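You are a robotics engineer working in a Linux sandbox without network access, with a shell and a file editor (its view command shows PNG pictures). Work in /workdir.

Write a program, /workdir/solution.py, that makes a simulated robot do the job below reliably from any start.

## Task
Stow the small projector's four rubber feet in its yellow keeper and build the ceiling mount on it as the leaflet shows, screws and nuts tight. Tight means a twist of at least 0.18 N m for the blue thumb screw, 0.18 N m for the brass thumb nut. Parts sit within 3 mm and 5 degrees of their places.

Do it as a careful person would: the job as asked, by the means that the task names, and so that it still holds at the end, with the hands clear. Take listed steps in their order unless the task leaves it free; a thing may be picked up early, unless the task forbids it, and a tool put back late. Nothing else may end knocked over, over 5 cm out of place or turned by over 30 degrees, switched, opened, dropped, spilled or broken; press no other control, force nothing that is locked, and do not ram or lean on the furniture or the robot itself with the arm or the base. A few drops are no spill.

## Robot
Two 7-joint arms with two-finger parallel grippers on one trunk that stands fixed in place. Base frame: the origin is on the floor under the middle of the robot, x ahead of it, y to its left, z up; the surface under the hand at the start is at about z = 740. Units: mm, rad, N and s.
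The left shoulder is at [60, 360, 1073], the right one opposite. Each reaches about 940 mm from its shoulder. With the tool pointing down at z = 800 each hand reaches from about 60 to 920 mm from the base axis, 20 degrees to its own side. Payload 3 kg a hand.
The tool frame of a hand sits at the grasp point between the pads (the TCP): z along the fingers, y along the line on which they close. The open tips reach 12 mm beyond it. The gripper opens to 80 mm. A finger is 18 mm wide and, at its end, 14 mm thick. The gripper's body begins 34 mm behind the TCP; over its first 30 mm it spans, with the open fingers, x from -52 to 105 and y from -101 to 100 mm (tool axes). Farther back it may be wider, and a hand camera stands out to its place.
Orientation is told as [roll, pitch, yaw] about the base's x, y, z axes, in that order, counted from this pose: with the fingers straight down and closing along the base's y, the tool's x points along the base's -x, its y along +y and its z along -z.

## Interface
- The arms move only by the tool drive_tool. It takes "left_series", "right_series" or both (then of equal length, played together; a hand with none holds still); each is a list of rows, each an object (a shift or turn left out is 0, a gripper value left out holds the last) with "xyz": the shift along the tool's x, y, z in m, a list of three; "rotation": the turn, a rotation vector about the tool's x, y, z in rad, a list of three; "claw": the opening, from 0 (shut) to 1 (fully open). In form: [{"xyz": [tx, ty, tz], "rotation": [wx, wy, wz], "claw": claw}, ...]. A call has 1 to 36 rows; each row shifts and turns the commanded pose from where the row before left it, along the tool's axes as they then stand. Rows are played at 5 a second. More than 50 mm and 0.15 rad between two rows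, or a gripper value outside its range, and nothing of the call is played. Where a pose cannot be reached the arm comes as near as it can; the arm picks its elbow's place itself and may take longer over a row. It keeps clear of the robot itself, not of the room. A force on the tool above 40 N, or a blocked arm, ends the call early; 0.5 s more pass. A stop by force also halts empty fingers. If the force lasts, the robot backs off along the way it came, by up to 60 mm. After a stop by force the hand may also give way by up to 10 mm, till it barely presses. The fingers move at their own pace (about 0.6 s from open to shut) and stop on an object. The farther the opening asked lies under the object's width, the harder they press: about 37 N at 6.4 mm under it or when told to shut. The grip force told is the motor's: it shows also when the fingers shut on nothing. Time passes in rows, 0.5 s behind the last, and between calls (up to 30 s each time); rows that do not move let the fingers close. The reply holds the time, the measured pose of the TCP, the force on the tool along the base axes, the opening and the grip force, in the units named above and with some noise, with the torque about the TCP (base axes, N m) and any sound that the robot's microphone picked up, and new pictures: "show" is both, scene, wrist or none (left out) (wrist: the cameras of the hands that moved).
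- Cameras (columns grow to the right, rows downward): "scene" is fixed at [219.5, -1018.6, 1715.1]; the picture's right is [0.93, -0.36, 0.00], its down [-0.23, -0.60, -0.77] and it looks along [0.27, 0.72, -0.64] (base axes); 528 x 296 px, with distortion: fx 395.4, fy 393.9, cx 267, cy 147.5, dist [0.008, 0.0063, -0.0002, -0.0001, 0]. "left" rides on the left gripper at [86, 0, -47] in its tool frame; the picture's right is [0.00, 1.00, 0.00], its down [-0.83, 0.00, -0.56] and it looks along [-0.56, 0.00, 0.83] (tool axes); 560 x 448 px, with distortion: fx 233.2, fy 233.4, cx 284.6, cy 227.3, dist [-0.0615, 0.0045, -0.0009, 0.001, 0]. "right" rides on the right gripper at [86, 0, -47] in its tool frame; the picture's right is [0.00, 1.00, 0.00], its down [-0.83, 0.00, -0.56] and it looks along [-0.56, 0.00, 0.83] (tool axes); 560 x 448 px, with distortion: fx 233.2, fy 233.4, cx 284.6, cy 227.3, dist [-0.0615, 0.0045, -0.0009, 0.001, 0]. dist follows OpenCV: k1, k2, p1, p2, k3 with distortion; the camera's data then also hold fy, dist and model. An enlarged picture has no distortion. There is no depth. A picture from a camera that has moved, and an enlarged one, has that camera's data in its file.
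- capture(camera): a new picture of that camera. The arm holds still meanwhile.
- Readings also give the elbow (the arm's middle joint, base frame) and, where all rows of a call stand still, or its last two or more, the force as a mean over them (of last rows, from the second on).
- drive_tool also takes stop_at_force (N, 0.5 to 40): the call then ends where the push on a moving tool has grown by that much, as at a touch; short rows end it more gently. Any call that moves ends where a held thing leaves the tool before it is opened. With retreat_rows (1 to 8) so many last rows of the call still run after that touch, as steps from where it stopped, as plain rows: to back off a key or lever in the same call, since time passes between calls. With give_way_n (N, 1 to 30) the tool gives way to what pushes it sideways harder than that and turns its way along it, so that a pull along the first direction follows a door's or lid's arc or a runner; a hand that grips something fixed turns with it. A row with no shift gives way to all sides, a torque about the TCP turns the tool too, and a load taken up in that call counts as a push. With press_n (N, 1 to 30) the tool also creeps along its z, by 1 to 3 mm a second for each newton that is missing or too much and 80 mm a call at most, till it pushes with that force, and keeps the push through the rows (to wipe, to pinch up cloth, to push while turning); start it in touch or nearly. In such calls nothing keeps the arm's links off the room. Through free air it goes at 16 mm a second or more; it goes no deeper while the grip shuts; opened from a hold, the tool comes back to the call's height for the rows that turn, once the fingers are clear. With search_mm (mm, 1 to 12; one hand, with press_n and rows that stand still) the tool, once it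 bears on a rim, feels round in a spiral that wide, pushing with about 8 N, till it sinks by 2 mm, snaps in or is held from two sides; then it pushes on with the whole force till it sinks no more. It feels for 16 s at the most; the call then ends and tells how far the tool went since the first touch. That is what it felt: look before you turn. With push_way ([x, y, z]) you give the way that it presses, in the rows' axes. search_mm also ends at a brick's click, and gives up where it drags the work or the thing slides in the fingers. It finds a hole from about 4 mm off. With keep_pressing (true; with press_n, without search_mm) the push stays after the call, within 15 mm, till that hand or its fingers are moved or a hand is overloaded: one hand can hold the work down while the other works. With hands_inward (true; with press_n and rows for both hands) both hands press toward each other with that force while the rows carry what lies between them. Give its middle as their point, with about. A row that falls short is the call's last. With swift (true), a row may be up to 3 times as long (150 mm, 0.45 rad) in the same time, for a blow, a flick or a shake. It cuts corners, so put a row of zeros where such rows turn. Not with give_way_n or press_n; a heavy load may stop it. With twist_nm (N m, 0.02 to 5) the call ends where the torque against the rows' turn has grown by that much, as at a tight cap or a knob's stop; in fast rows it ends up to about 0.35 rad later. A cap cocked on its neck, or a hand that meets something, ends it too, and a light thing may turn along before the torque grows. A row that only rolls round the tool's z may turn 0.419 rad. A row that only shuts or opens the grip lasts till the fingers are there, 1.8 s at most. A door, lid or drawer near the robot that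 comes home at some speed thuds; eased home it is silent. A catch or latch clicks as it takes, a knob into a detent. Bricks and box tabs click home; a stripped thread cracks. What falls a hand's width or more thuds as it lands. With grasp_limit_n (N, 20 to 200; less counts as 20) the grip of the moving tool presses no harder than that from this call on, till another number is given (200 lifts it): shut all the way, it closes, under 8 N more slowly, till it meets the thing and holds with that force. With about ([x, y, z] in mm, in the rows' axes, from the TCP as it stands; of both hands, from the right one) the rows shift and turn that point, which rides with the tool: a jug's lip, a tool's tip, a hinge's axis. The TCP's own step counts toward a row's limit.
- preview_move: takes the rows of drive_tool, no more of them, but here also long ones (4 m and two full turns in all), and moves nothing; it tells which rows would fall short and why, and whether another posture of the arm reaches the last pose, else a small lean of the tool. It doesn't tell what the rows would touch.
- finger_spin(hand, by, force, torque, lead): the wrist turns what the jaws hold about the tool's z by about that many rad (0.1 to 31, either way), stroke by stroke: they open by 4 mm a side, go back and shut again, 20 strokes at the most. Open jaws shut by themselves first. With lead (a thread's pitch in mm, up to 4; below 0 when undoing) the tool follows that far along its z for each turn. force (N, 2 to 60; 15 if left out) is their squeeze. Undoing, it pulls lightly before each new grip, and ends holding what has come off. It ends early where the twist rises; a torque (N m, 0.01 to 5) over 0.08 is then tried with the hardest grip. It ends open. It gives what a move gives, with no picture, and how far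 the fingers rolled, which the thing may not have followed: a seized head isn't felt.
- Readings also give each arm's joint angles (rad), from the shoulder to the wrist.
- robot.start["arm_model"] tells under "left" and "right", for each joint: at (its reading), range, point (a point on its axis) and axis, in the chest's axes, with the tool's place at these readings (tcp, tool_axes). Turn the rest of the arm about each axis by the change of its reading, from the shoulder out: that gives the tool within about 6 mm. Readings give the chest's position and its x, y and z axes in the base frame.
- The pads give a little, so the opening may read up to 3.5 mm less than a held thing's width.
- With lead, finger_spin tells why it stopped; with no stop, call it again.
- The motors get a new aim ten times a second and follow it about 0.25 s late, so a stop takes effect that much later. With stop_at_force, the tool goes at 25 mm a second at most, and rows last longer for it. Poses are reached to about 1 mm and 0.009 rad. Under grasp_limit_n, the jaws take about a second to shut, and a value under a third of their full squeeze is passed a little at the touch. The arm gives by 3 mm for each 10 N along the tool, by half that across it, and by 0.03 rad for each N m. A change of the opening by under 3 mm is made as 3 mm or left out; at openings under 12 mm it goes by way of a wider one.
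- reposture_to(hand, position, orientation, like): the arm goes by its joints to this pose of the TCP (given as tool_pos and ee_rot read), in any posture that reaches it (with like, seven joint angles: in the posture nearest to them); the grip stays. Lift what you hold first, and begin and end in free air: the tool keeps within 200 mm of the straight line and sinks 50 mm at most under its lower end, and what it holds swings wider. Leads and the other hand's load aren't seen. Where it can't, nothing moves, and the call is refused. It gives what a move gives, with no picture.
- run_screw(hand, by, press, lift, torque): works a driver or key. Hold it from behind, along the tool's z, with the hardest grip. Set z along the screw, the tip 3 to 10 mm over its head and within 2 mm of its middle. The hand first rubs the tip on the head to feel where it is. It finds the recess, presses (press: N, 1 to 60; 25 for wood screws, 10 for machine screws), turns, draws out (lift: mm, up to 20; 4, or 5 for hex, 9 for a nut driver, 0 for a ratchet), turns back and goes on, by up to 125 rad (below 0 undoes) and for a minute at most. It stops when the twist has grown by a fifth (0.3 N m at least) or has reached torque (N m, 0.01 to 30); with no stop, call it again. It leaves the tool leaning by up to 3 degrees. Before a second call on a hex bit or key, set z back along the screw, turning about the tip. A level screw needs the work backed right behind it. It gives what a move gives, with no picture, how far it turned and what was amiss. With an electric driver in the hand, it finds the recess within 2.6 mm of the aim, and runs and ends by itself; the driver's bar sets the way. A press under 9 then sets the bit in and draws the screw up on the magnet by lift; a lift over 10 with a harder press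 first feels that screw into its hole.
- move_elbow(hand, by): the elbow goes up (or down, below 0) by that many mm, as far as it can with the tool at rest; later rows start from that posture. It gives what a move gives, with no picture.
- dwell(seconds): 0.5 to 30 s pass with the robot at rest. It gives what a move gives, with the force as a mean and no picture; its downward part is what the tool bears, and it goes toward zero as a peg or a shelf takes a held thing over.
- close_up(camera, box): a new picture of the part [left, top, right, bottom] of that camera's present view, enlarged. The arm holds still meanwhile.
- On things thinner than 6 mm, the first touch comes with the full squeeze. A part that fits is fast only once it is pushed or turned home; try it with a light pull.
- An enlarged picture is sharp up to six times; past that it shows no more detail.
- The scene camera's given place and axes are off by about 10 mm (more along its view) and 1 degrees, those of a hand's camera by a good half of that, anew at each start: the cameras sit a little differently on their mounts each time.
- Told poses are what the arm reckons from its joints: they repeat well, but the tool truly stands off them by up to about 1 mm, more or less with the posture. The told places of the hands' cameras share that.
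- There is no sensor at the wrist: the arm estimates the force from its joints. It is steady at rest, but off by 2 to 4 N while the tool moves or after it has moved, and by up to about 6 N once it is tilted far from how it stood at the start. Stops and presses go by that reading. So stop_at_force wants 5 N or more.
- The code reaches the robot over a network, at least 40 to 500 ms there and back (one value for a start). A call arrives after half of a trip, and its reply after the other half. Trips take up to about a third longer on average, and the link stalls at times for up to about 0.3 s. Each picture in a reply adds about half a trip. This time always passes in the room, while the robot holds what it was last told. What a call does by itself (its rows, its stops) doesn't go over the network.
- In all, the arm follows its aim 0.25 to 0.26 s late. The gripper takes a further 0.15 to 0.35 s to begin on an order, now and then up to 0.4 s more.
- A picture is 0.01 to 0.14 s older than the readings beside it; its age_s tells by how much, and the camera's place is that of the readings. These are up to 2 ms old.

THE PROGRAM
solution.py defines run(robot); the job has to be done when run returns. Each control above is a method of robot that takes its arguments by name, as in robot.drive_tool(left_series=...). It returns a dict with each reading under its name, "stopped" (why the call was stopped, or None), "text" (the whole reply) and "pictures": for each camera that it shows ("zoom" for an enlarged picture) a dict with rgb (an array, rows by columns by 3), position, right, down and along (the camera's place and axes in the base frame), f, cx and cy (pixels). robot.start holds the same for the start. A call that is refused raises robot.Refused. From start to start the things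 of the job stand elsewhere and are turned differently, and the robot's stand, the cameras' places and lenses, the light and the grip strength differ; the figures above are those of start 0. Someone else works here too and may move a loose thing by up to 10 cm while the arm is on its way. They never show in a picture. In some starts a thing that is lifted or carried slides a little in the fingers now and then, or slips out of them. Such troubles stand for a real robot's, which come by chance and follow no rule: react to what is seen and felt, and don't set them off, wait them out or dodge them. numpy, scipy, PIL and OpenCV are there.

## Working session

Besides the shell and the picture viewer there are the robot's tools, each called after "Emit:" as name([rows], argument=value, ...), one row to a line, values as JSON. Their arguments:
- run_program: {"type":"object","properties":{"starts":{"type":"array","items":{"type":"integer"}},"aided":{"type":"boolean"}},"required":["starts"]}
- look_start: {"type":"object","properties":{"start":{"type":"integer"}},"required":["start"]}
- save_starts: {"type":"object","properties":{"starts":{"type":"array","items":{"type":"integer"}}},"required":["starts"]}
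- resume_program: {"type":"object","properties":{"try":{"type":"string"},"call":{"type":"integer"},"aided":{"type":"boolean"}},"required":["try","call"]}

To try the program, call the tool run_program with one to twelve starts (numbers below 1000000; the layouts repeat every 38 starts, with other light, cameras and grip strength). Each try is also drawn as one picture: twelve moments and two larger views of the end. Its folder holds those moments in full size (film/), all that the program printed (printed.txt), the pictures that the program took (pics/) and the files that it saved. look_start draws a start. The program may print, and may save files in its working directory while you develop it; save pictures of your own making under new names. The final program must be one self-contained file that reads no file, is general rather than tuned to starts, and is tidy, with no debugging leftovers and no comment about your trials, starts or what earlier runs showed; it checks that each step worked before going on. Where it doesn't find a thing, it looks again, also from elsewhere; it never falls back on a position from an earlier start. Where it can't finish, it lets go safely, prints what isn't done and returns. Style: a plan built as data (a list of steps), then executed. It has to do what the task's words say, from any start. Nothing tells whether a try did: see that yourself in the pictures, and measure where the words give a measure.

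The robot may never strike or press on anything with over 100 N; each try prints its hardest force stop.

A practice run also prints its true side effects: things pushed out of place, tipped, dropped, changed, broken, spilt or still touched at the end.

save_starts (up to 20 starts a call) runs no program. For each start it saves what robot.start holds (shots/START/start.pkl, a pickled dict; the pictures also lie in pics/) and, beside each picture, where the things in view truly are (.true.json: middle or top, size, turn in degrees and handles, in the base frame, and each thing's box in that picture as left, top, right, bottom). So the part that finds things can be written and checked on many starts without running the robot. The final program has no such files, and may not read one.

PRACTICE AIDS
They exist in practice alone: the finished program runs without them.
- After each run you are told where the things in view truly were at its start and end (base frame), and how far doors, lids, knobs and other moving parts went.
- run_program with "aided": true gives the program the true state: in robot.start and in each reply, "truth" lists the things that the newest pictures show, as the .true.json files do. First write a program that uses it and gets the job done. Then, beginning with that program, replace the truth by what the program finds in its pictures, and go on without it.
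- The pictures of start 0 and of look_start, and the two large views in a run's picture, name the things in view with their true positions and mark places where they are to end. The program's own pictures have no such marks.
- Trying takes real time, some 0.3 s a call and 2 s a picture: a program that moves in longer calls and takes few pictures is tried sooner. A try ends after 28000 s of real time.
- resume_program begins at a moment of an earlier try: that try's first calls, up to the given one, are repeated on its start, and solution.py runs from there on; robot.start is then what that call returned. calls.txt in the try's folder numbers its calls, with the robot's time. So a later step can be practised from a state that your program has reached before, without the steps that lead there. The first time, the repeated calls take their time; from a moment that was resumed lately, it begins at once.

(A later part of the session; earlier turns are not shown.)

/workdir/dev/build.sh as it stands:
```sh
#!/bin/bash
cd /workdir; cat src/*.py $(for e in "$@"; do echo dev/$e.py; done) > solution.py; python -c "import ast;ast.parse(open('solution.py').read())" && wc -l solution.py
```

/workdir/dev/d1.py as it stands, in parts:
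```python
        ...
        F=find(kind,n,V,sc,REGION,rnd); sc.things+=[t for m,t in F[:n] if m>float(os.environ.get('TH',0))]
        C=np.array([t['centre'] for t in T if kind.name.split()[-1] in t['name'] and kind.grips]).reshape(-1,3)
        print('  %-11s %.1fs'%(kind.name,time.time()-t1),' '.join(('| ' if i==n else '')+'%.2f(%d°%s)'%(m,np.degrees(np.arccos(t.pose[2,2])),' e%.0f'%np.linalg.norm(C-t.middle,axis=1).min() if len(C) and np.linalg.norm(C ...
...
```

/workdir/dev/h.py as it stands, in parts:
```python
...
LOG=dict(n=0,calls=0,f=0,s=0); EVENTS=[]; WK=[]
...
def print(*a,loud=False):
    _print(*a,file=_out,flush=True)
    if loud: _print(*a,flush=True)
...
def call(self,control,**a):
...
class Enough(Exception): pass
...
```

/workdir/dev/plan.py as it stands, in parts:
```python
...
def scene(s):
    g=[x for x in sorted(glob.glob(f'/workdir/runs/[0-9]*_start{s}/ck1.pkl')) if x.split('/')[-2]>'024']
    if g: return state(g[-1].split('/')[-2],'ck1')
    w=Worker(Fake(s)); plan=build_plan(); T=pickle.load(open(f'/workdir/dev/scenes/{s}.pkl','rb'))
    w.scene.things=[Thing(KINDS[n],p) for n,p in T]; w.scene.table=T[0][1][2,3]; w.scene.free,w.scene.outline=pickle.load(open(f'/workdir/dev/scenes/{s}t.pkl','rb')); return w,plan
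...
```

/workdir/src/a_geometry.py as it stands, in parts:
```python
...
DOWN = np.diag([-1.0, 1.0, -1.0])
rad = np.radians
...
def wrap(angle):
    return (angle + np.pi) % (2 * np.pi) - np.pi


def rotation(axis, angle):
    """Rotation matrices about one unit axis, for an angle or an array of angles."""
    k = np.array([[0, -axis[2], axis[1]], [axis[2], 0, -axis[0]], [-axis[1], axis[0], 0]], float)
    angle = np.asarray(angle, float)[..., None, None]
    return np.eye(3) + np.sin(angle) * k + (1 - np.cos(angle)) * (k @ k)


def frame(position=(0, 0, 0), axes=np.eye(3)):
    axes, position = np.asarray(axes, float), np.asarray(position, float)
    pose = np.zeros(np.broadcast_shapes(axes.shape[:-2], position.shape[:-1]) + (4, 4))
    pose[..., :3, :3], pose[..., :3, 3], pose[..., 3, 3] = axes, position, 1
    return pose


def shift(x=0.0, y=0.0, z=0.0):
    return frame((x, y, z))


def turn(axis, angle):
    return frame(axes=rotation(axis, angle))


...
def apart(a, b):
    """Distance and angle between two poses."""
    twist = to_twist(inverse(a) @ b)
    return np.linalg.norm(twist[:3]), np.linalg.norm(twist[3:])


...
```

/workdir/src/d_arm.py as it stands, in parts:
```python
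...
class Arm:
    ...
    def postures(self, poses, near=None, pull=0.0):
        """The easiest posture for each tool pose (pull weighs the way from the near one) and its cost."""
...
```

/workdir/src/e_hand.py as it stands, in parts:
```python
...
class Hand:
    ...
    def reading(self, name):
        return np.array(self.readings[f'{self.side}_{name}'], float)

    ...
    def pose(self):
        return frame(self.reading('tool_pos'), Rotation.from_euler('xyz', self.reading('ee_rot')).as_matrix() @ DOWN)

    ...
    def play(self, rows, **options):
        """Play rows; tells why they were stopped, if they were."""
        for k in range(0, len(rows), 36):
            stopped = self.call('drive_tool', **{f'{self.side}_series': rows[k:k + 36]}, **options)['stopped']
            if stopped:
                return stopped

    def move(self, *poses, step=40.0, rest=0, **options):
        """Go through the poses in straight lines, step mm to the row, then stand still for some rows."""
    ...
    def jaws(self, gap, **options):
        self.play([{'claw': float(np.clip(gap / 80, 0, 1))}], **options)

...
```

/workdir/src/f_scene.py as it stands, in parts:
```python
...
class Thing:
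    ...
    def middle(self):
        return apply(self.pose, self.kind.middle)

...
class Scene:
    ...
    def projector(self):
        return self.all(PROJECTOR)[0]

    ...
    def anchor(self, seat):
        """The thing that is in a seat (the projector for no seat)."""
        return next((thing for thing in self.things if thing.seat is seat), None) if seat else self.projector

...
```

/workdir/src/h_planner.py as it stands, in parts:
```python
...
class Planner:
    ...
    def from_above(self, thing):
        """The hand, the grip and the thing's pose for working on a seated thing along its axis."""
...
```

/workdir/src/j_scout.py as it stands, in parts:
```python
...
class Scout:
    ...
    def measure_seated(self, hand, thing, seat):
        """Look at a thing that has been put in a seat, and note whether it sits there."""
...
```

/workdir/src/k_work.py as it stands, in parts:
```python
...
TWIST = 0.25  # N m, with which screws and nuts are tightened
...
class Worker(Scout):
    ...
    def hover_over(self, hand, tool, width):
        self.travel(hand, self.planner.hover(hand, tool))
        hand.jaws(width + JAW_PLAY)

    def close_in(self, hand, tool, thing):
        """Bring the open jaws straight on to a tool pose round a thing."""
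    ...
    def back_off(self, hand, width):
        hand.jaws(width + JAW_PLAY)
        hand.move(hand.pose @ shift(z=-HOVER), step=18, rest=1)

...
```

Emit:
resume_program(try="025_start4", call=715)

```text
start 4: the program ran to its end; ended at 1586 s after 75 calls; force stops 0; side effects: none; picture: runs/026_start4/film.png
truly, at the start (base frame, mm): small projector middle [655.0, 113.0, 787.0], turned -178.0 degrees; rubber foot middle [753.0, 177.0, 838.0], turned -178.0 degrees; rubber foot middle [758.0, 33.0, 838.0], turned -178.0 degrees; rubber foot middle [553.0, 171.0, 838.0], turned -178.0 degrees; rubber foot middle [558.0, 27.0, 838.0], turned -178.0 degrees; white spacer middle [479.0, -303.0, 749.0], turned -162.0 degrees; white spacer middle [726.0, -134.0, 749.0], turned 156.0 degrees; white spacer middle [536.0, -173.0, 757.0], turned 31.0 degrees; white spacer middle [395.0, 5.0, 749.0], turned 86.0 degrees; mount arm middle [560.0, 390.0, 764.0], turned 119.0 degrees; mount arm middle [595.0, 327.0, 764.0], turned -61.0 degrees; mount disc middle [872.0, -248.0, 764.0], turned 75.0 degrees; drop post middle [794.0, 465.0, 784.0], turned 26.0 degrees; red locking pin middle [547.0, -206.0, 764.0], turned -95.0 degrees; blue thumb screw middle [634.0, -337.0, 753.0], turned -33.0 degrees; blue thumb screw middle [474.0, -13.0, 753.0], turned -54.0 degrees
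truly, at the end (base frame, mm): small projector middle [654.0, 113.0, 787.0], turned -178.0 degrees; rubber foot middle [707.0, 186.0, 831.0], turned -164.0 degrees; rubber foot middle [599.0, 183.0, 831.0], turned -149.0 degrees; rubber foot middle [670.0, 185.0, 831.0], turned -149.0 degrees; rubber foot middle [635.0, 184.0, 831.0], turned -133.0 degrees; white spacer middle [757.0, 32.0, 838.0], turned 123.0 degrees; white spacer middle [557.0, 27.0, 838.0], turned 54.0 degrees; white spacer middle [553.0, 171.0, 838.0], turned 96.0 degrees; mount arm middle [733.0, 104.0, 846.0], turned 1.0 degrees; mount arm middle [577.0, 99.0, 846.0], turned -179.0 degrees; mount disc middle [657.0, 100.0, 872.0], turned 2.0 degrees; drop post middle [794.0, 465.0, 784.0], turned 26.0 degrees; red locking pin middle [547.0, -206.0, 764.0], turned -95.0 degrees; blue thumb screw middle [557.0, 27.0, 846.0], turned -75.0 degrees; blue thumb screw middle [757.0, 33.0, 846.0], turned -142.0 degrees; blue thumb screw middle [753.0, 177.0, 846.0], turned 40.0 degrees
grip [ 0.   0.  17.4] hand left
[[ 0.18  0.43  0.28  2.03 -0.18  0.7  -2.54]
 [ 0.4   0.42  0.06  2.04 -0.04  0.69  0.5 ]] [0.18 0.11]
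dz 0 gap 35.7 z 877.9 20:1/-0.05 34:1/-0.09 49:1/-0.11 65:2/0.04 79:2/-0.16 94:3/-0.11 110:4/-0.05
dz 0 gap 40.7 z 877.8 19:2/-0.01 35:2/0.09 49:3/0.02 65:2/-0.08 80:1/-0.06 94:2/0.11 109:2/-0.13
dz -5 gap 35.0 z 873.6 19:2/0.06 34:0/-0.03 49:4/-0.03 64:3/0.09 80:2/-0.09 95:3/-0.08 110:3/-0.11
dz -5 gap 40.7 z 872.9 20:2/-0.01 34:1/0.05 50:3/-0.03 52:3/0.08 STOP
dz -9 gap 35.0 z 869.0 19:2/0.08 34:3/-0.03 50:2/-0.16 65:0/-0.12 STOP
dz -9 gap 41.0 z 869.0 20:3/-0.10 35:1/0.07 50:1/-0.03 55:2/0.18 STOP
spin 51.59312625622887 -> -51.653868426345475 t 8.0 1.798 2 None 41.0 [-0.2   0.99 -0.26] [ 2.2 -0.6 -0.2]
spin 51.765013594768114 -> -51.5965726468324 t 8.3 1.798 2 None 40.7 [-0.1   0.59 -0.06] [ 1. -2. -2.]
spin 51.59312625622887 -> -51.5965726468324 t 8.4 1.798 2 None 41.4 [ 0.    0.39 -0.06] [ 1.7 -0.4 -0.2]
ENOUGH at 27 t 1586 cpu 3 |  (0 events)
```

```bash
cd /workdir
cat > dev/x4.py <<'E'
def curve(w,hand,tool,n,d,label):
    hand.move(tool,rest=1); hand.jaws(0); out=[]; hand.play([{'xyz':[0,0,0]}]*3); out.append('%.2f |'%hand.reading('ft_torque')[2])
    for i in range(n):
        r=hand.call('drive_tool',**{hand.side+'_series':[{'rotation':[0,0,d]},{'xyz':[0,0,0]},{'xyz':[0,0,0]}]}); out.append('%.2f'%hand.reading('ft_torque')[2])
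        if 'ound' in r['text']: out.append([l for l in r['text'].split('\n') if 'ound' in l][0])
    print(label,'gap',hand.gap,*out,loud=True); hand.aim=hand.pose; hand.jaws(35)
def HOOK(w,k,plan):
    seat=plan[k].seat; thing=w.scene.anchor(seat); hand,grip,pose=w.planner.from_above(thing); P=w.scene.projector.pose
    opts=[frame(thing.pose[:3,3],P[:3,:3]@rotation(Z,a))@shift(z=10.5+3.4+6)@frame(axes=DOWN) for a in (0,np.pi)]
    q,c=hand.arm.postures(np.array(opts)); tool=opts[c.argmin()]
    w.hover_over(hand,tool,grip.width); w.measure_seated(hand,thing,seat)
    tool=frame(thing.pose[:3,3]+Z*18.5,tool[:3,:3]); w.close_in(hand,tool,thing)
    curve(w,hand,tool@turn(Z,-0.6),12,0.1,'free nut')
    rolled=1.2; out=[]
    for i in range(45):
        hand.move(shift(z=-rolled/6.283)@tool@turn(Z,-0.65))
        r=hand.call('finger_spin',hand=hand.side,by=1.3,force=15,torque=TWIST,lead=1.0); rolled+=r['fingers rolled']; out.append('%.2f'%r['fingers rolled'])
        if r['stopped']: break
    print(*out,r['stopped'],'total',rolled,'t',hand.readings['t'],loud=True); tool=shift(z=-rolled/6.283)@tool
    curve(w,hand,tool@turn(Z,-0.6),30,0.02,'tight nut')
    for T in (0.25,0.4,0.6,1.0):
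        hand.move(tool@turn(Z,-0.65)); t=hand.readings['t']; r=hand.call('finger_spin',hand=hand.side,by=1.3,force=15,torque=T,lead=1.0)
        print(T,'%.1f s'%(hand.readings['t']-t),r['stopped'],[l for l in r['text'].split('\n') if not l.startswith(('left_','right_','chest','t:','stopped','stops so far'))],loud=True)
    hand.move(tool); w.back_off(hand,26); thing.fast=True; w.measure_seated(hand,thing,seat)
    thing=w.scene.anchor(plan[20].seat); hand,grip,pose=w.planner.from_above(thing)
    w.hover_over(hand,pose@grip.tool,grip.width); w.measure_seated(hand,thing,thing.seat); tool=frame(thing.pose[:3,3],pose[:3,:3])@grip.tool; w.close_in(hand,tool,thing)
    curve(w,hand,tool,40,0.02,'tight screw'); w.back_off(hand,26)
    raise Enough()
E
bash dev/build.sh h x4
```

```text
2507 solution.py
```

Emit:
resume_program(try="025_start4", call=715)

```text
start 4: the program ran to its end; ended at 1971 s after 186 calls; force stops 0; side effects: none; picture: runs/027_start4/film.png
truly, at the start (base frame, mm): small projector middle [655.0, 113.0, 787.0], turned -178.0 degrees; rubber foot middle [753.0, 177.0, 838.0], turned -178.0 degrees; rubber foot middle [758.0, 33.0, 838.0], turned -178.0 degrees; rubber foot middle [553.0, 171.0, 838.0], turned -178.0 degrees; rubber foot middle [558.0, 27.0, 838.0], turned -178.0 degrees; white spacer middle [479.0, -303.0, 749.0], turned -162.0 degrees; white spacer middle [726.0, -134.0, 749.0], turned 156.0 degrees; white spacer middle [536.0, -173.0, 757.0], turned 31.0 degrees; white spacer middle [395.0, 5.0, 749.0], turned 86.0 degrees; mount arm middle [560.0, 390.0, 764.0], turned 119.0 degrees; mount arm middle [595.0, 327.0, 764.0], turned -61.0 degrees; mount disc middle [872.0, -248.0, 764.0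], turned 75.0 degrees; drop post middle [794.0, 465.0, 784.0], turned 26.0 degrees; red locking pin middle [547.0, -206.0, 764.0], turned -95.0 degrees; blue thumb screw middle [634.0, -337.0, 753.0], turned -33.0 degrees; blue thumb screw middle [474.0, -13.0, 753.0], turned -54.0 degrees
truly, at the end (base frame, mm): small projector middle [654.0, 113.0, 787.0], turned -178.0 degrees; rubber foot middle [707.0, 186.0, 831.0], turned -164.0 degrees; rubber foot middle [599.0, 183.0, 831.0], turned -149.0 degrees; rubber foot middle [670.0, 185.0, 831.0], turned -149.0 degrees; rubber foot middle [635.0, 184.0, 831.0], turned -134.0 degrees; white spacer middle [757.0, 32.0, 838.0], turned 123.0 degrees; white spacer middle [556.0, 28.0, 838.0], turned 54.0 degrees; white spacer middle [553.0, 172.0, 838.0], turned 96.0 degrees; mount arm middle [733.0, 104.0, 846.0], turned 1.0 degrees; mount arm middle [577.0, 100.0, 846.0], turned -179.0 degrees; mount disc middle [655.0, 101.0, 872.0], turned 1.0 degrees; red locking pin middle [547.0, -206.0, 764.0], turned -95.0 degrees; blue thumb screw middle [556.0, 27.0, 846.0], turned -108.0 degrees; blue thumb screw middle [756.0, 33.0, 846.0], turned -142.0 degrees; blue thumb screw middle [753.0, 177.0, 846.0], turned 40.0 degrees; blue thumb screw middle [553.0, 171.0, 846.0], turned 172.0 degrees
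free nut gap 25.5 -0.12 | 0.02 -0.05 0.00 -0.10 -0.07 0.11 0.18 -0.02 -0.08 -0.08 -0.10 -0.02
1.29 1.29 1.29 1.29 1.29 1.29 1.29 1.29 1.29 1.29 1.29 1.29 1.29 1.29 1.29 1.29 1.29 1.29 1.29 1.29 1.29 1.29 1.29 1.29 1.29 1.29 1.29 1.29 0.38 the twist at the wrist rose to the torque asked for total 37.760000000000026 t 1797.8
tight nut gap 25.8 -0.09 | -0.01 0.33 0.21 0.29 0.23 0.44 0.35 0.39 0.42 0.31 0.32 0.14 0.41 0.32 0.44 0.44 0.53 0.30 0.33 0.30 0.30 0.16 0.04 0.11 0.28 0.25 0.27 0.16 0.10 0.24
0.25 8.9 s None ['fingers rolled: 1.292', 'strokes: 2']
0.4 9.0 s None ['fingers rolled: 1.292', 'strokes: 2']
0.6 8.0 s None ['fingers rolled: 1.292', 'strokes: 2']
1.0 8.1 s None ['fingers rolled: 1.292', 'strokes: 2']
tight screw gap 24.3 -0.09 | 0.19 0.22 0.20 0.13 0.18 0.13 0.24 0.30 0.23 0.22 0.04 0.10 0.34 0.36 0.25 0.40 0.03 0.25 0.16 0.28 0.09 0.05 0.13 0.09 0.20 0.31 0.40 0.37 0.21 0.45 0.19 0.29 0.29 0.13 0.18 0.23 0.31 0.27 0.32 0.23
ENOUGH at 27 t 1971 cpu 3 |  (0 events)
```

```bash
cd /workdir
cat > dev/x4.py <<'E'
def true(hand,thing):
    r=hand.call('close_up',camera=hand.side,box=[230,250,330,330]); T=r['truth']
    if not LOG.get('tt'): LOG['tt']=1; print(str(T)[:600])
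    T=T if isinstance(T,list) else T['things']
    c=[t for t in T if thing.kind.name in t['name']]
    t=min(c,key=lambda t:np.linalg.norm(np.array(t['middle'][:2])-thing.middle[:2])) if c else {}
    return next((v for k,v in t.items() if 'turn' in k),None)
def curve(w,hand,thing,tool,n,d,label):
    hand.move(tool,rest=1); hand.jaws(0); out=[]
    for i in range(n+1):
        if i: hand.call('drive_tool',**{hand.side+'_series':[{'rotation':[0,0,d]}]})
        m=[]
        for _ in range(8): r=hand.call('dwell',seconds=0.5); m.append(hand.reading('ft_torque')[2])
        out.append('%s:%.2f±%.2f'%(true(hand,thing),np.mean(m),np.std(m)))
    print(label,'gap',hand.gap,hand.reading('grip_force'),*out,loud=True); hand.aim=hand.pose; hand.jaws(35)
def HOOK(w,k,plan):
    thing=w.scene.anchor(plan[21].seat); hand,grip,pose=w.planner.from_above(thing)
    w.hover_over(hand,pose@grip.tool,grip.width); w.measure_seated(hand,thing,thing.seat); tool=frame(thing.pose[:3,3],pose[:3,:3])@grip.tool; w.close_in(hand,tool,thing)
    m=[]
    for _ in range(8): r=hand.call('dwell',seconds=3); m.append(hand.reading('ft_torque')[2])
    print('dwell3',np.array(m),loud=True); print(r['text'])
    curve(w,hand,thing,tool@turn(Z,0.8),10,-0.16,'undo')
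    curve(w,hand,thing,tool@turn(Z,-0.8),10,0.16,'redo')
    curve(w,hand,thing,tool@turn(Z,-0.8),10,0.16,'more')
    curve(w,hand,thing,tool@turn(Z,-0.8),4,0.4,'more')
    w.back_off(hand,26)
    raise Enough()
E
bash dev/build.sh h x4
```

```text
2506 solution.py
```

Emit:
resume_program(try="025_start4", call=715, aided=true)

```text
start 4: the program ran to its end; ended at 1496 s after 27 calls; force stops 0; side effects: cm screw is still touched; picture: runs/028_start4/film.png
truly, at the start (base frame, mm): small projector middle [655.0, 113.0, 787.0], turned -178.0 degrees; rubber foot middle [753.0, 177.0, 838.0], turned -178.0 degrees; rubber foot middle [758.0, 33.0, 838.0], turned -178.0 degrees; rubber foot middle [553.0, 171.0, 838.0], turned -178.0 degrees; rubber foot middle [558.0, 27.0, 838.0], turned -178.0 degrees; white spacer middle [479.0, -303.0, 749.0], turned -162.0 degrees; white spacer middle [726.0, -134.0, 749.0], turned 156.0 degrees; white spacer middle [536.0, -173.0, 757.0], turned 31.0 degrees; white spacer middle [395.0, 5.0, 749.0], turned 86.0 degrees; mount arm middle [560.0, 390.0, 764.0], turned 119.0 degrees; mount arm middle [595.0, 327.0, 764.0], turned -61.0 degrees; mount disc middle [872.0, -248.0, 764.0], turned 75.0 degrees; drop post middle [794.0, 465.0, 784.0], turned 26.0 degrees; red locking pin middle [547.0, -206.0, 764.0], turned -95.0 degrees; blue thumb screw middle [634.0, -337.0, 753.0], turned -33.0 degrees; blue thumb screw middle [474.0, -13.0, 753.0], turned -54.0 degrees
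truly, at the end (base frame, mm): small projector middle [655.0, 113.0, 787.0], turned -178.0 degrees; rubber foot middle [707.0, 186.0, 831.0], turned -164.0 degrees; rubber foot middle [599.0, 183.0, 831.0], turned -149.0 degrees; rubber foot middle [670.0, 185.0, 831.0], turned -149.0 degrees; rubber foot middle [635.0, 184.0, 831.0], turned -133.0 degrees; white spacer middle [757.0, 33.0, 838.0], turned 123.0 degrees; white spacer middle [557.0, 27.0, 838.0], turned 54.0 degrees; white spacer middle [553.0, 171.0, 838.0], turned 96.0 degrees; mount arm middle [733.0, 104.0, 846.0], turned 1.0 degrees; mount arm middle [577.0, 99.0, 846.0], turned -179.0 degrees; mount disc middle [655.0, 101.0, 872.0], turned 2.0 degrees; drop post middle [794.0, 465.0, 784.0], turned 26.0 degrees; red locking pin middle [547.0, -206.0, 764.0], turned -95.0 degrees; blue thumb screw middle [557.0, 27.0, 846.0], turned -75.0 degrees; blue thumb screw middle [757.0, 33.0, 846.0], turned -142.0 degrees; blue thumb screw middle [753.0, 177.0, 846.0], turned 40.0 degrees
dwell3 [0.14 0.15 0.15 0.16 0.15 0.15 0.16 0.15]
CRASH at 27 KeyError('middle') t 1496 cpu 2 |  (0 events)
```

```bash
cd /workdir && cut -c1-700 runs/028_start4/log.txt | sed -n 6,32p
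```

```text
   sits True out 0.68 aside 0.28 angle 0.8
  fit#198 measure_seated thumb screw ok sup 0.73 n 117 d [-0.16 -0.67  0.05] rot 0.0
dwell3 [0.14 0.15 0.15 0.16 0.15 0.15 0.16 0.15]
t: 1482.2
left_tool_pos: [552.9, 171.1, 864.9]
left_ee_rot: [0.0, -0.002, -1.309]
left_ft_force: [1.5, 0.0, 0.3]
left_mean force: [1.52, 0.01, 0.34]
left_ft_torque: [-0.1, 0.24, 0.15]
left_finger_gap: 35.7
left_grip_force: 0.0
left_joint angles: [0.253, 0.281, 0.108, 2.304, -0.054, 0.557, -0.906]
left_elbow: [219.1, 310.1, 1353.9]
right_tool_pos: [379.8, -470.1, 1099.9]
right_ee_rot: [0.002, -0.002, 0.002]
right_ft_force: [-0.5, 1.2, 0.0]
right_mean force: [-0.54, 1.22, 0.05]
right_ft_torque: [-0.21, -0.06, 0.07]
right_finger_gap: 46.4
right_grip_force: 0.0
right_joint angles: [-0.239, -0.693, -0.082, 2.632, -0.054, 1.199, -0.284]
right_elbow: [-75.9, -333.8, 1369.2]
chest position: [-0.1, -0.0, 1073.0]
chest axes: [[1.0, 0.0, 0.0], [0.0, 1.0, 0.0], [0.0, 0.0, 1.0]]
[{'name': 'small projector', 'centre': [655.0, 113.0, 787.0], 'size': [260.0, 231.0, 94.0], 'yaw': -178.0, 'tilt': 0, 'foot_top_z': [740.0, 834.0]}, {'name': 'rubber foot', 'centre': [707.0, 186.0, 831.0], 'size': [17.0, 16.0, 17.0], 'yaw': -164.0, 'tilt': 0, 'foot_top_z': [822.0, 839.0]}, {'name': 'rubber foot', 'centre': [599.0, 183.0, 831.0], 'size': [17.0, 16.0, 17.0], 'yaw': -149.0, 'tilt': 0, 'foot_top_z': [822.0, 839.0]}, {'name': 'rubber foot', 'centre': [670.0, 185.0, 831.0], 'size': [17.0, 16.0, 17.0], 'yaw': -149.0, 'tilt': 0, 'foot_top_z': [822.0, 839.0]}, {'name': 'rubber foot', '
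Traceback (most recent call last):
  File "solution.py", line 2474, in run
```

```bash
cd /workdir && python - <<'E'
s=open('dev/x4.py').read()
s=s.replace("t['middle']","t['centre']").replace("next((v for k,v in t.items() if 'turn' in k),None)","t.get('yaw')")
s=s.replace("""        m=[]
        for _ in range(8): r=hand.call('dwell',seconds=0.5); m.append(hand.reading('ft_torque')[2])
        out.append('%s:%.2f±%.2f'%(true(hand,thing),np.mean(m),np.std(m)))""","""        r=hand.call('dwell',seconds=0.5)
        out.append('%s:%.2f'%(true(hand,thing),hand.reading('ft_torque')[2]))""")
s=s.replace("""    m=[]
    for _ in range(8): r=hand.call('dwell',seconds=3); m.append(hand.reading('ft_torque')[2])
    print('dwell3',np.array(m),loud=True); print(r['text'])
""","")
s=s.replace("""    curve(w,hand,thing,tool@turn(Z,0.8),10,-0.16,'undo')
    curve(w,hand,thing,tool@turn(Z,-0.8),10,0.16,'redo')
    curve(w,hand,thing,tool@turn(Z,-0.8),10,0.16,'more')
    curve(w,hand,thing,tool@turn(Z,-0.8),4,0.4,'more')
""","""    curve(w,hand,thing,tool@turn(Z,0.9),22,-0.08,'undo')
    curve(w,hand,thing,tool@turn(Z,-0.9),22,0.08,'redo')
    curve(w,hand,thing,tool@turn(Z,-0.9),22,0.08,'more')
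    curve(w,hand,thing,tool@turn(Z,-0.9),6,0.3,'more')
    curve(w,hand,thing,tool@turn(Z,-0.9),6,0.3,'more')
    curve(w,hand,thing,tool@turn(Z,0.9),22,-0.08,'undo')
    curve(w,hand,thing,tool@turn(Z,0.9),22,-0.08,'undo')
""")
open('dev/x4.py','w').write(s)
E
bash dev/build.sh h x4
```

```text
2505 solution.py
```

Emit:
resume_program(try="025_start4", call=715, aided=true)

```text
start 4: the program ran to its end; ended at 1824 s after 413 calls; force stops 0; side effects: none; picture: runs/029_start4/film.png
truly, at the start (base frame, mm): small projector middle [655.0, 113.0, 787.0], turned -178.0 degrees; rubber foot middle [753.0, 177.0, 838.0], turned -178.0 degrees; rubber foot middle [758.0, 33.0, 838.0], turned -178.0 degrees; rubber foot middle [553.0, 171.0, 838.0], turned -178.0 degrees; rubber foot middle [558.0, 27.0, 838.0], turned -178.0 degrees; white spacer middle [479.0, -303.0, 749.0], turned -162.0 degrees; white spacer middle [726.0, -134.0, 749.0], turned 156.0 degrees; white spacer middle [536.0, -173.0, 757.0], turned 31.0 degrees; white spacer middle [395.0, 5.0, 749.0], turned 86.0 degrees; mount arm middle [560.0, 390.0, 764.0], turned 119.0 degrees; mount arm middle [595.0, 327.0, 764.0], turned -61.0 degrees; mount disc middle [872.0, -248.0, 764.0], turned 75.0 degrees; drop post middle [794.0, 465.0, 784.0], turned 26.0 degrees; red locking pin middle [547.0, -206.0, 764.0], turned -95.0 degrees; blue thumb screw middle [634.0, -337.0, 753.0], turned -33.0 degrees; blue thumb screw middle [474.0, -13.0, 753.0], turned -54.0 degrees
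truly, at the end (base frame, mm): small projector middle [655.0, 113.0, 787.0], turned -178.0 degrees; rubber foot middle [708.0, 186.0, 831.0], turned -164.0 degrees; rubber foot middle [600.0, 183.0, 831.0], turned -149.0 degrees; rubber foot middle [671.0, 185.0, 831.0], turned -149.0 degrees; rubber foot middle [636.0, 184.0, 831.0], turned -134.0 degrees; white spacer middle [757.0, 32.0, 838.0], turned 123.0 degrees; white spacer middle [557.0, 28.0, 838.0], turned 54.0 degrees; white spacer middle [554.0, 172.0, 838.0], turned 96.0 degrees; mount arm middle [734.0, 104.0, 846.0], turned 1.0 degrees; mount arm middle [577.0, 100.0, 846.0], turned -179.0 degrees; mount disc middle [655.0, 101.0, 872.0], turned 2.0 degrees; red locking pin middle [547.0, -206.0, 764.0], turned -95.0 degrees; blue thumb screw middle [557.0, 27.0, 846.0], turned -75.0 degrees; blue thumb screw middle [757.0, 33.0, 846.0], turned -142.0 degrees; blue thumb screw middle [753.0, 177.0, 846.0], turned 40.0 degrees; blue thumb screw middle [553.0, 171.0, 846.0], turned -65.0 degrees
undo gap 24.3 43.5 172.0:0.04 176.0:-0.02 -179.0:-0.16 -175.0:-0.10 -170.0:-0.20 -165.0:0.05 -161.0:-0.01 -156.0:-0.01 -151.0:0.14 -147.0:0.09 -143.0:-0.05 -138.0:-0.07 -133.0:0.00 -129.0:-0.08 -124.0:-0.09 -120.0:0.10 -115.0:-0.06 -111.0:0.14 -106.0:-0.02 -101.0:0.04 -97.0:0.12 -92.0:0.03 -88.0:-0.13
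redo gap 24.3 43.6 -88.0:-0.11 -92.0:0.03 -97.0:0.17 -101.0:0.03 -106.0:0.07 -110.0:0.19 -115.0:0.07 -120.0:0.11 -125.0:0.06 -129.0:0.02 -133.0:-0.02 -138.0:0.12 -143.0:0.03 -148.0:-0.02 -152.0:0.20 -156.0:0.06 -161.0:0.11 -165.0:-0.01 -170.0:0.13 -175.0:0.09 -180.0:-0.01 176.0:0.30 172.0:-0.05
more gap 24.3 43.0 172.0:0.01 167.0:0.05 163.0:0.11 158.0:-0.03 154.0:-0.04 150.0:0.02 146.0:0.05 142.0:0.09 138.0:0.15 134.0:0.16 130.0:0.27 127.0:-0.01 127.0:-0.06 126.0:0.20 126.0:-0.09 126.0:-0.22 126.0:-0.09 125.0:0.13 124.0:0.16 123.0:0.31 123.0:0.19 122.0:-0.06 122.0:0.23
more gap 24.3 43.2 122.0:0.32 122.0:-0.18 121.0:0.09 120.0:0.24 120.0:0.20 119.0:0.16 119.0:0.07
more gap 24.3 42.8 119.0:0.21 118.0:0.06 118.0:0.16 118.0:0.07 117.0:0.21 116.0:0.22 116.0:-0.12
undo gap 23.9 43.5 116.0:-0.08 117.0:-0.12 118.0:-0.04 118.0:0.06 118.0:-0.04 119.0:-0.15 121.0:-0.16 125.0:-0.21 130.0:-0.08 134.0:-0.19 139.0:-0.24 143.0:-0.06 148.0:-0.24 152.0:0.02 157.0:-0.15 161.0:-0.11 166.0:-0.04 171.0:-0.09 176.0:-0.23 -179.0:-0.22 -174.0:0.01 -170.0:-0.02 -165.0:-0.02
undo gap 23.9 43.2 -165.0:0.04 -160.0:0.02 -156.0:-0.04 -151.0:-0.13 -147.0:-0.03 -142.0:0.02 -137.0:-0.08 -133.0:-0.02 -128.0:-0.07 -124.0:-0.05 -119.0:-0.10 -115.0:0.13 -110.0:-0.09 -105.0:0.04 -101.0:0.10 -97.0:-0.04 -92.0:0.02 -87.0:-0.10 -83.0:0.05 -78.0:-0.22 -74.0:0.02 -69.0:-0.04 -65.0:-0.06
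ENOUGH at 27 t 1824 cpu 3 |  (0 events)
```

```bash
cd /workdir
python - <<'E'
s=open('dev/x4.py').read()
s=s[:s.index('def curve')]+'''
def trial(hand,thing,tool,T,d,n):
    hand.move(tool@turn(Z,-0.4*np.sign(d)),rest=1); hand.jaws(0); a=hand.pose; y=true(hand,thing)
    st=hand.play([{'rotation':[0,0,d]}]*n,twist_nm=T); q=hand.reading('ft_torque')[2]; hand.aim=hand.pose; an=apart(a,hand.pose)[1]; hand.jaws(35); y2=true(hand,thing)
    if st and not LOG.get('st'): LOG['st']=1; print(st,loud=True)
    return '%s%d/%d(%.2f)'%('S' if st else '-',np.degrees(an),np.degrees(wrap(rad(y-y2))),q)
def HOOK(w,k,plan):
    thing=w.scene.anchor(plan[22].seat); hand,grip,pose=w.planner.from_above(thing)
    w.hover_over(hand,pose@grip.tool,grip.width); w.measure_seated(hand,thing,thing.seat); tool=frame(thing.pose[:3,3],pose[:3,:3])@grip.tool; w.close_in(hand,tool,thing)
    for T in (0.25,0.25,0.3,0.3,0.35,0.35,0.4,0.5,0.6,0.8): print('T',T,*[trial(hand,thing,tool,T,0.1,10) for _ in range(2)],true(hand,thing),loud=True)
    for T in (0.2,0.25,0.3,0.4): print('tight T',T,*[trial(hand,thing,tool,T,0.1,8) for _ in range(4)],true(hand,thing),loud=True)
    print('undo',*[trial(hand,thing,tool,2,-0.4,5) for _ in range(8)],loud=True)
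    for T in (0.15,0.2,0.25): print('free T',T,*[trial(hand,thing,tool,T,0.1*sg,10) for sg in (1,-1,1,-1,1,-1)],loud=True)
    for T in (0.35,0.5):
        hand.move(tool); r=hand.call('finger_spin',hand=hand.side,by=20,force=15,torque=T,lead=0.8); print('spin',T,r['fingers rolled'],r['stopped'],true(hand,thing),loud=True)
        print('then',*[trial(hand,thing,tool,2,0.2,6) for _ in range(2)],true(hand,thing),'undo',*[trial(hand,thing,tool,2,-0.4,5) for _ in range(3)],loud=True)
    w.back_off(hand,26)
    raise Enough()
'''
open('dev/x4.py','w').write(s)
E
bash dev/build.sh h x4
```

```text
2504 solution.py
```

Emit:
resume_program(try="025_start4", call=715, aided=true)

```text
start 4: the program ran to its end; ended at 2101 s after 466 calls; force stops 0; side effects: none; picture: runs/030_start4/film.png
truly, at the start (base frame, mm): small projector middle [655.0, 113.0, 787.0], turned -178.0 degrees; rubber foot middle [753.0, 177.0, 838.0], turned -178.0 degrees; rubber foot middle [758.0, 33.0, 838.0], turned -178.0 degrees; rubber foot middle [553.0, 171.0, 838.0], turned -178.0 degrees; rubber foot middle [558.0, 27.0, 838.0], turned -178.0 degrees; white spacer middle [479.0, -303.0, 749.0], turned -162.0 degrees; white spacer middle [726.0, -134.0, 749.0], turned 156.0 degrees; white spacer middle [536.0, -173.0, 757.0], turned 31.0 degrees; white spacer middle [395.0, 5.0, 749.0], turned 86.0 degrees; mount arm middle [560.0, 390.0, 764.0], turned 119.0 degrees; mount arm middle [595.0, 327.0, 764.0], turned -61.0 degrees; mount disc middle [872.0, -248.0, 764.0], turned 75.0 degrees; drop post middle [794.0, 465.0, 784.0], turned 26.0 degrees; red locking pin middle [547.0, -206.0, 764.0], turned -95.0 degrees; blue thumb screw middle [634.0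, -337.0, 753.0], turned -33.0 degrees; blue thumb screw middle [474.0, -13.0, 753.0], turned -54.0 degrees
truly, at the end (base frame, mm): small projector middle [654.0, 113.0, 787.0], turned -178.0 degrees; rubber foot middle [707.0, 187.0, 831.0], turned -164.0 degrees; rubber foot middle [599.0, 184.0, 831.0], turned -149.0 degrees; rubber foot middle [670.0, 186.0, 831.0], turned -149.0 degrees; rubber foot middle [635.0, 185.0, 831.0], turned -133.0 degrees; white spacer middle [753.0, 177.0, 838.0], turned -110.0 degrees; white spacer middle [757.0, 33.0, 838.0], turned 123.0 degrees; white spacer middle [557.0, 28.0, 838.0], turned 54.0 degrees; white spacer middle [553.0, 172.0, 838.0], turned 96.0 degrees; mount arm middle [733.0, 105.0, 846.0], turned 1.0 degrees; mount arm middle [577.0, 100.0, 846.0], turned -179.0 degrees; mount disc middle [656.0, 102.0, 872.0], turned 2.0 degrees; red locking pin middle [547.0, -206.0, 764.0], turned -95.0 degrees; blue thumb screw middle [557.0, 27.0, 846.0], turned -75.0 degrees; blue thumb screw middle [757.0, 34.0, 846.0], turned -142.0 degrees; blue thumb screw middle [752.0, 178.0, 847.0], turned -43.0 degrees
stopped in row 2 (left hand): the torque grew by the amount asked; the commanded pose is now the measured one
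T 0.25 S1/-2(-0.02) S1/0(-0.20) 41.0
T 0.25 S1/-2(-0.27) S2/-4(-0.29) 48.0
T 0.3 S3/0(-0.16) S16/11(-0.32) 37.0
T 0.3 S1/-2(-0.11) S1/-2(-0.13) 42.0
T 0.35 S2/-2(-0.11) S12/4(-0.14) 41.0
T 0.35 S1/-2(-0.15) S3/-2(-0.18) 46.0
T 0.4 S17/9(-0.22) S1/4(-0.32) 32.0
T 0.5 S4/-2(-0.27) S2/4(0.05) 29.0
T 0.6 S1/4(-0.32) S6/6(-0.47) 18.0
T 0.8 S10/2(-0.05) -56/4(0.36) 11.0
tight T 0.2 S1/0(-0.12) S15/0(0.13) S1/0(-0.08) S11/0(-0.57) 12.0
tight T 0.25 S3/-2(-0.47) S10/0(-0.15) S10/0(-0.27) S10/0(-0.38) 14.0
tight T 0.3 S1/-4(-0.48) S4/0(-0.26) S4/0(-0.37) S2/0(-0.55) 19.0
tight T 0.4 S3/0(-0.33) S3/0(-0.40) S4/0(-0.33) S8/2(-0.05) 17.0
undo -114/-103(0.03) -114/-114(0.12) -114/-115(0.04) -115/-115(-0.10) -114/-114(0.04) -115/-115(-0.11) -114/-115(-0.03) -114/-113(-0.10)
free T 0.15 -57/57(-0.12) -57/-58(-0.05) -57/58(-0.08) -57/-58(-0.03) S6/6(-0.11) -57/-58(0.10)
free T 0.2 S9/9(-0.06) -57/-57(-0.08) -57/57(-0.01) S15/-15(-0.08) -57/57(-0.04) S8/-9(-0.16)
free T 0.25 -57/58(-0.05) -57/-58(0.04) -57/58(-0.09) -57/-58(-0.03) S14/15(0.08) -57/-57(-0.13)
spin 0.35 16.127 the twist at the wrist rose to the torque asked for 41.0
then -68/29(0.29) -68/0(0.17) 11.0 undo -114/-107(-0.15) -114/-114(-0.24) -114/-115(0.11)
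spin 0.5 6.458 the twist at the wrist rose to the torque asked for 33.0
then -68/20(0.25) -67/17(0.44) -5.0 undo -114/-93(-0.13) -114/-114(-0.16) -114/-115(-0.03)
ENOUGH at 27 t 2101 cpu 4 |  (0 events)
```

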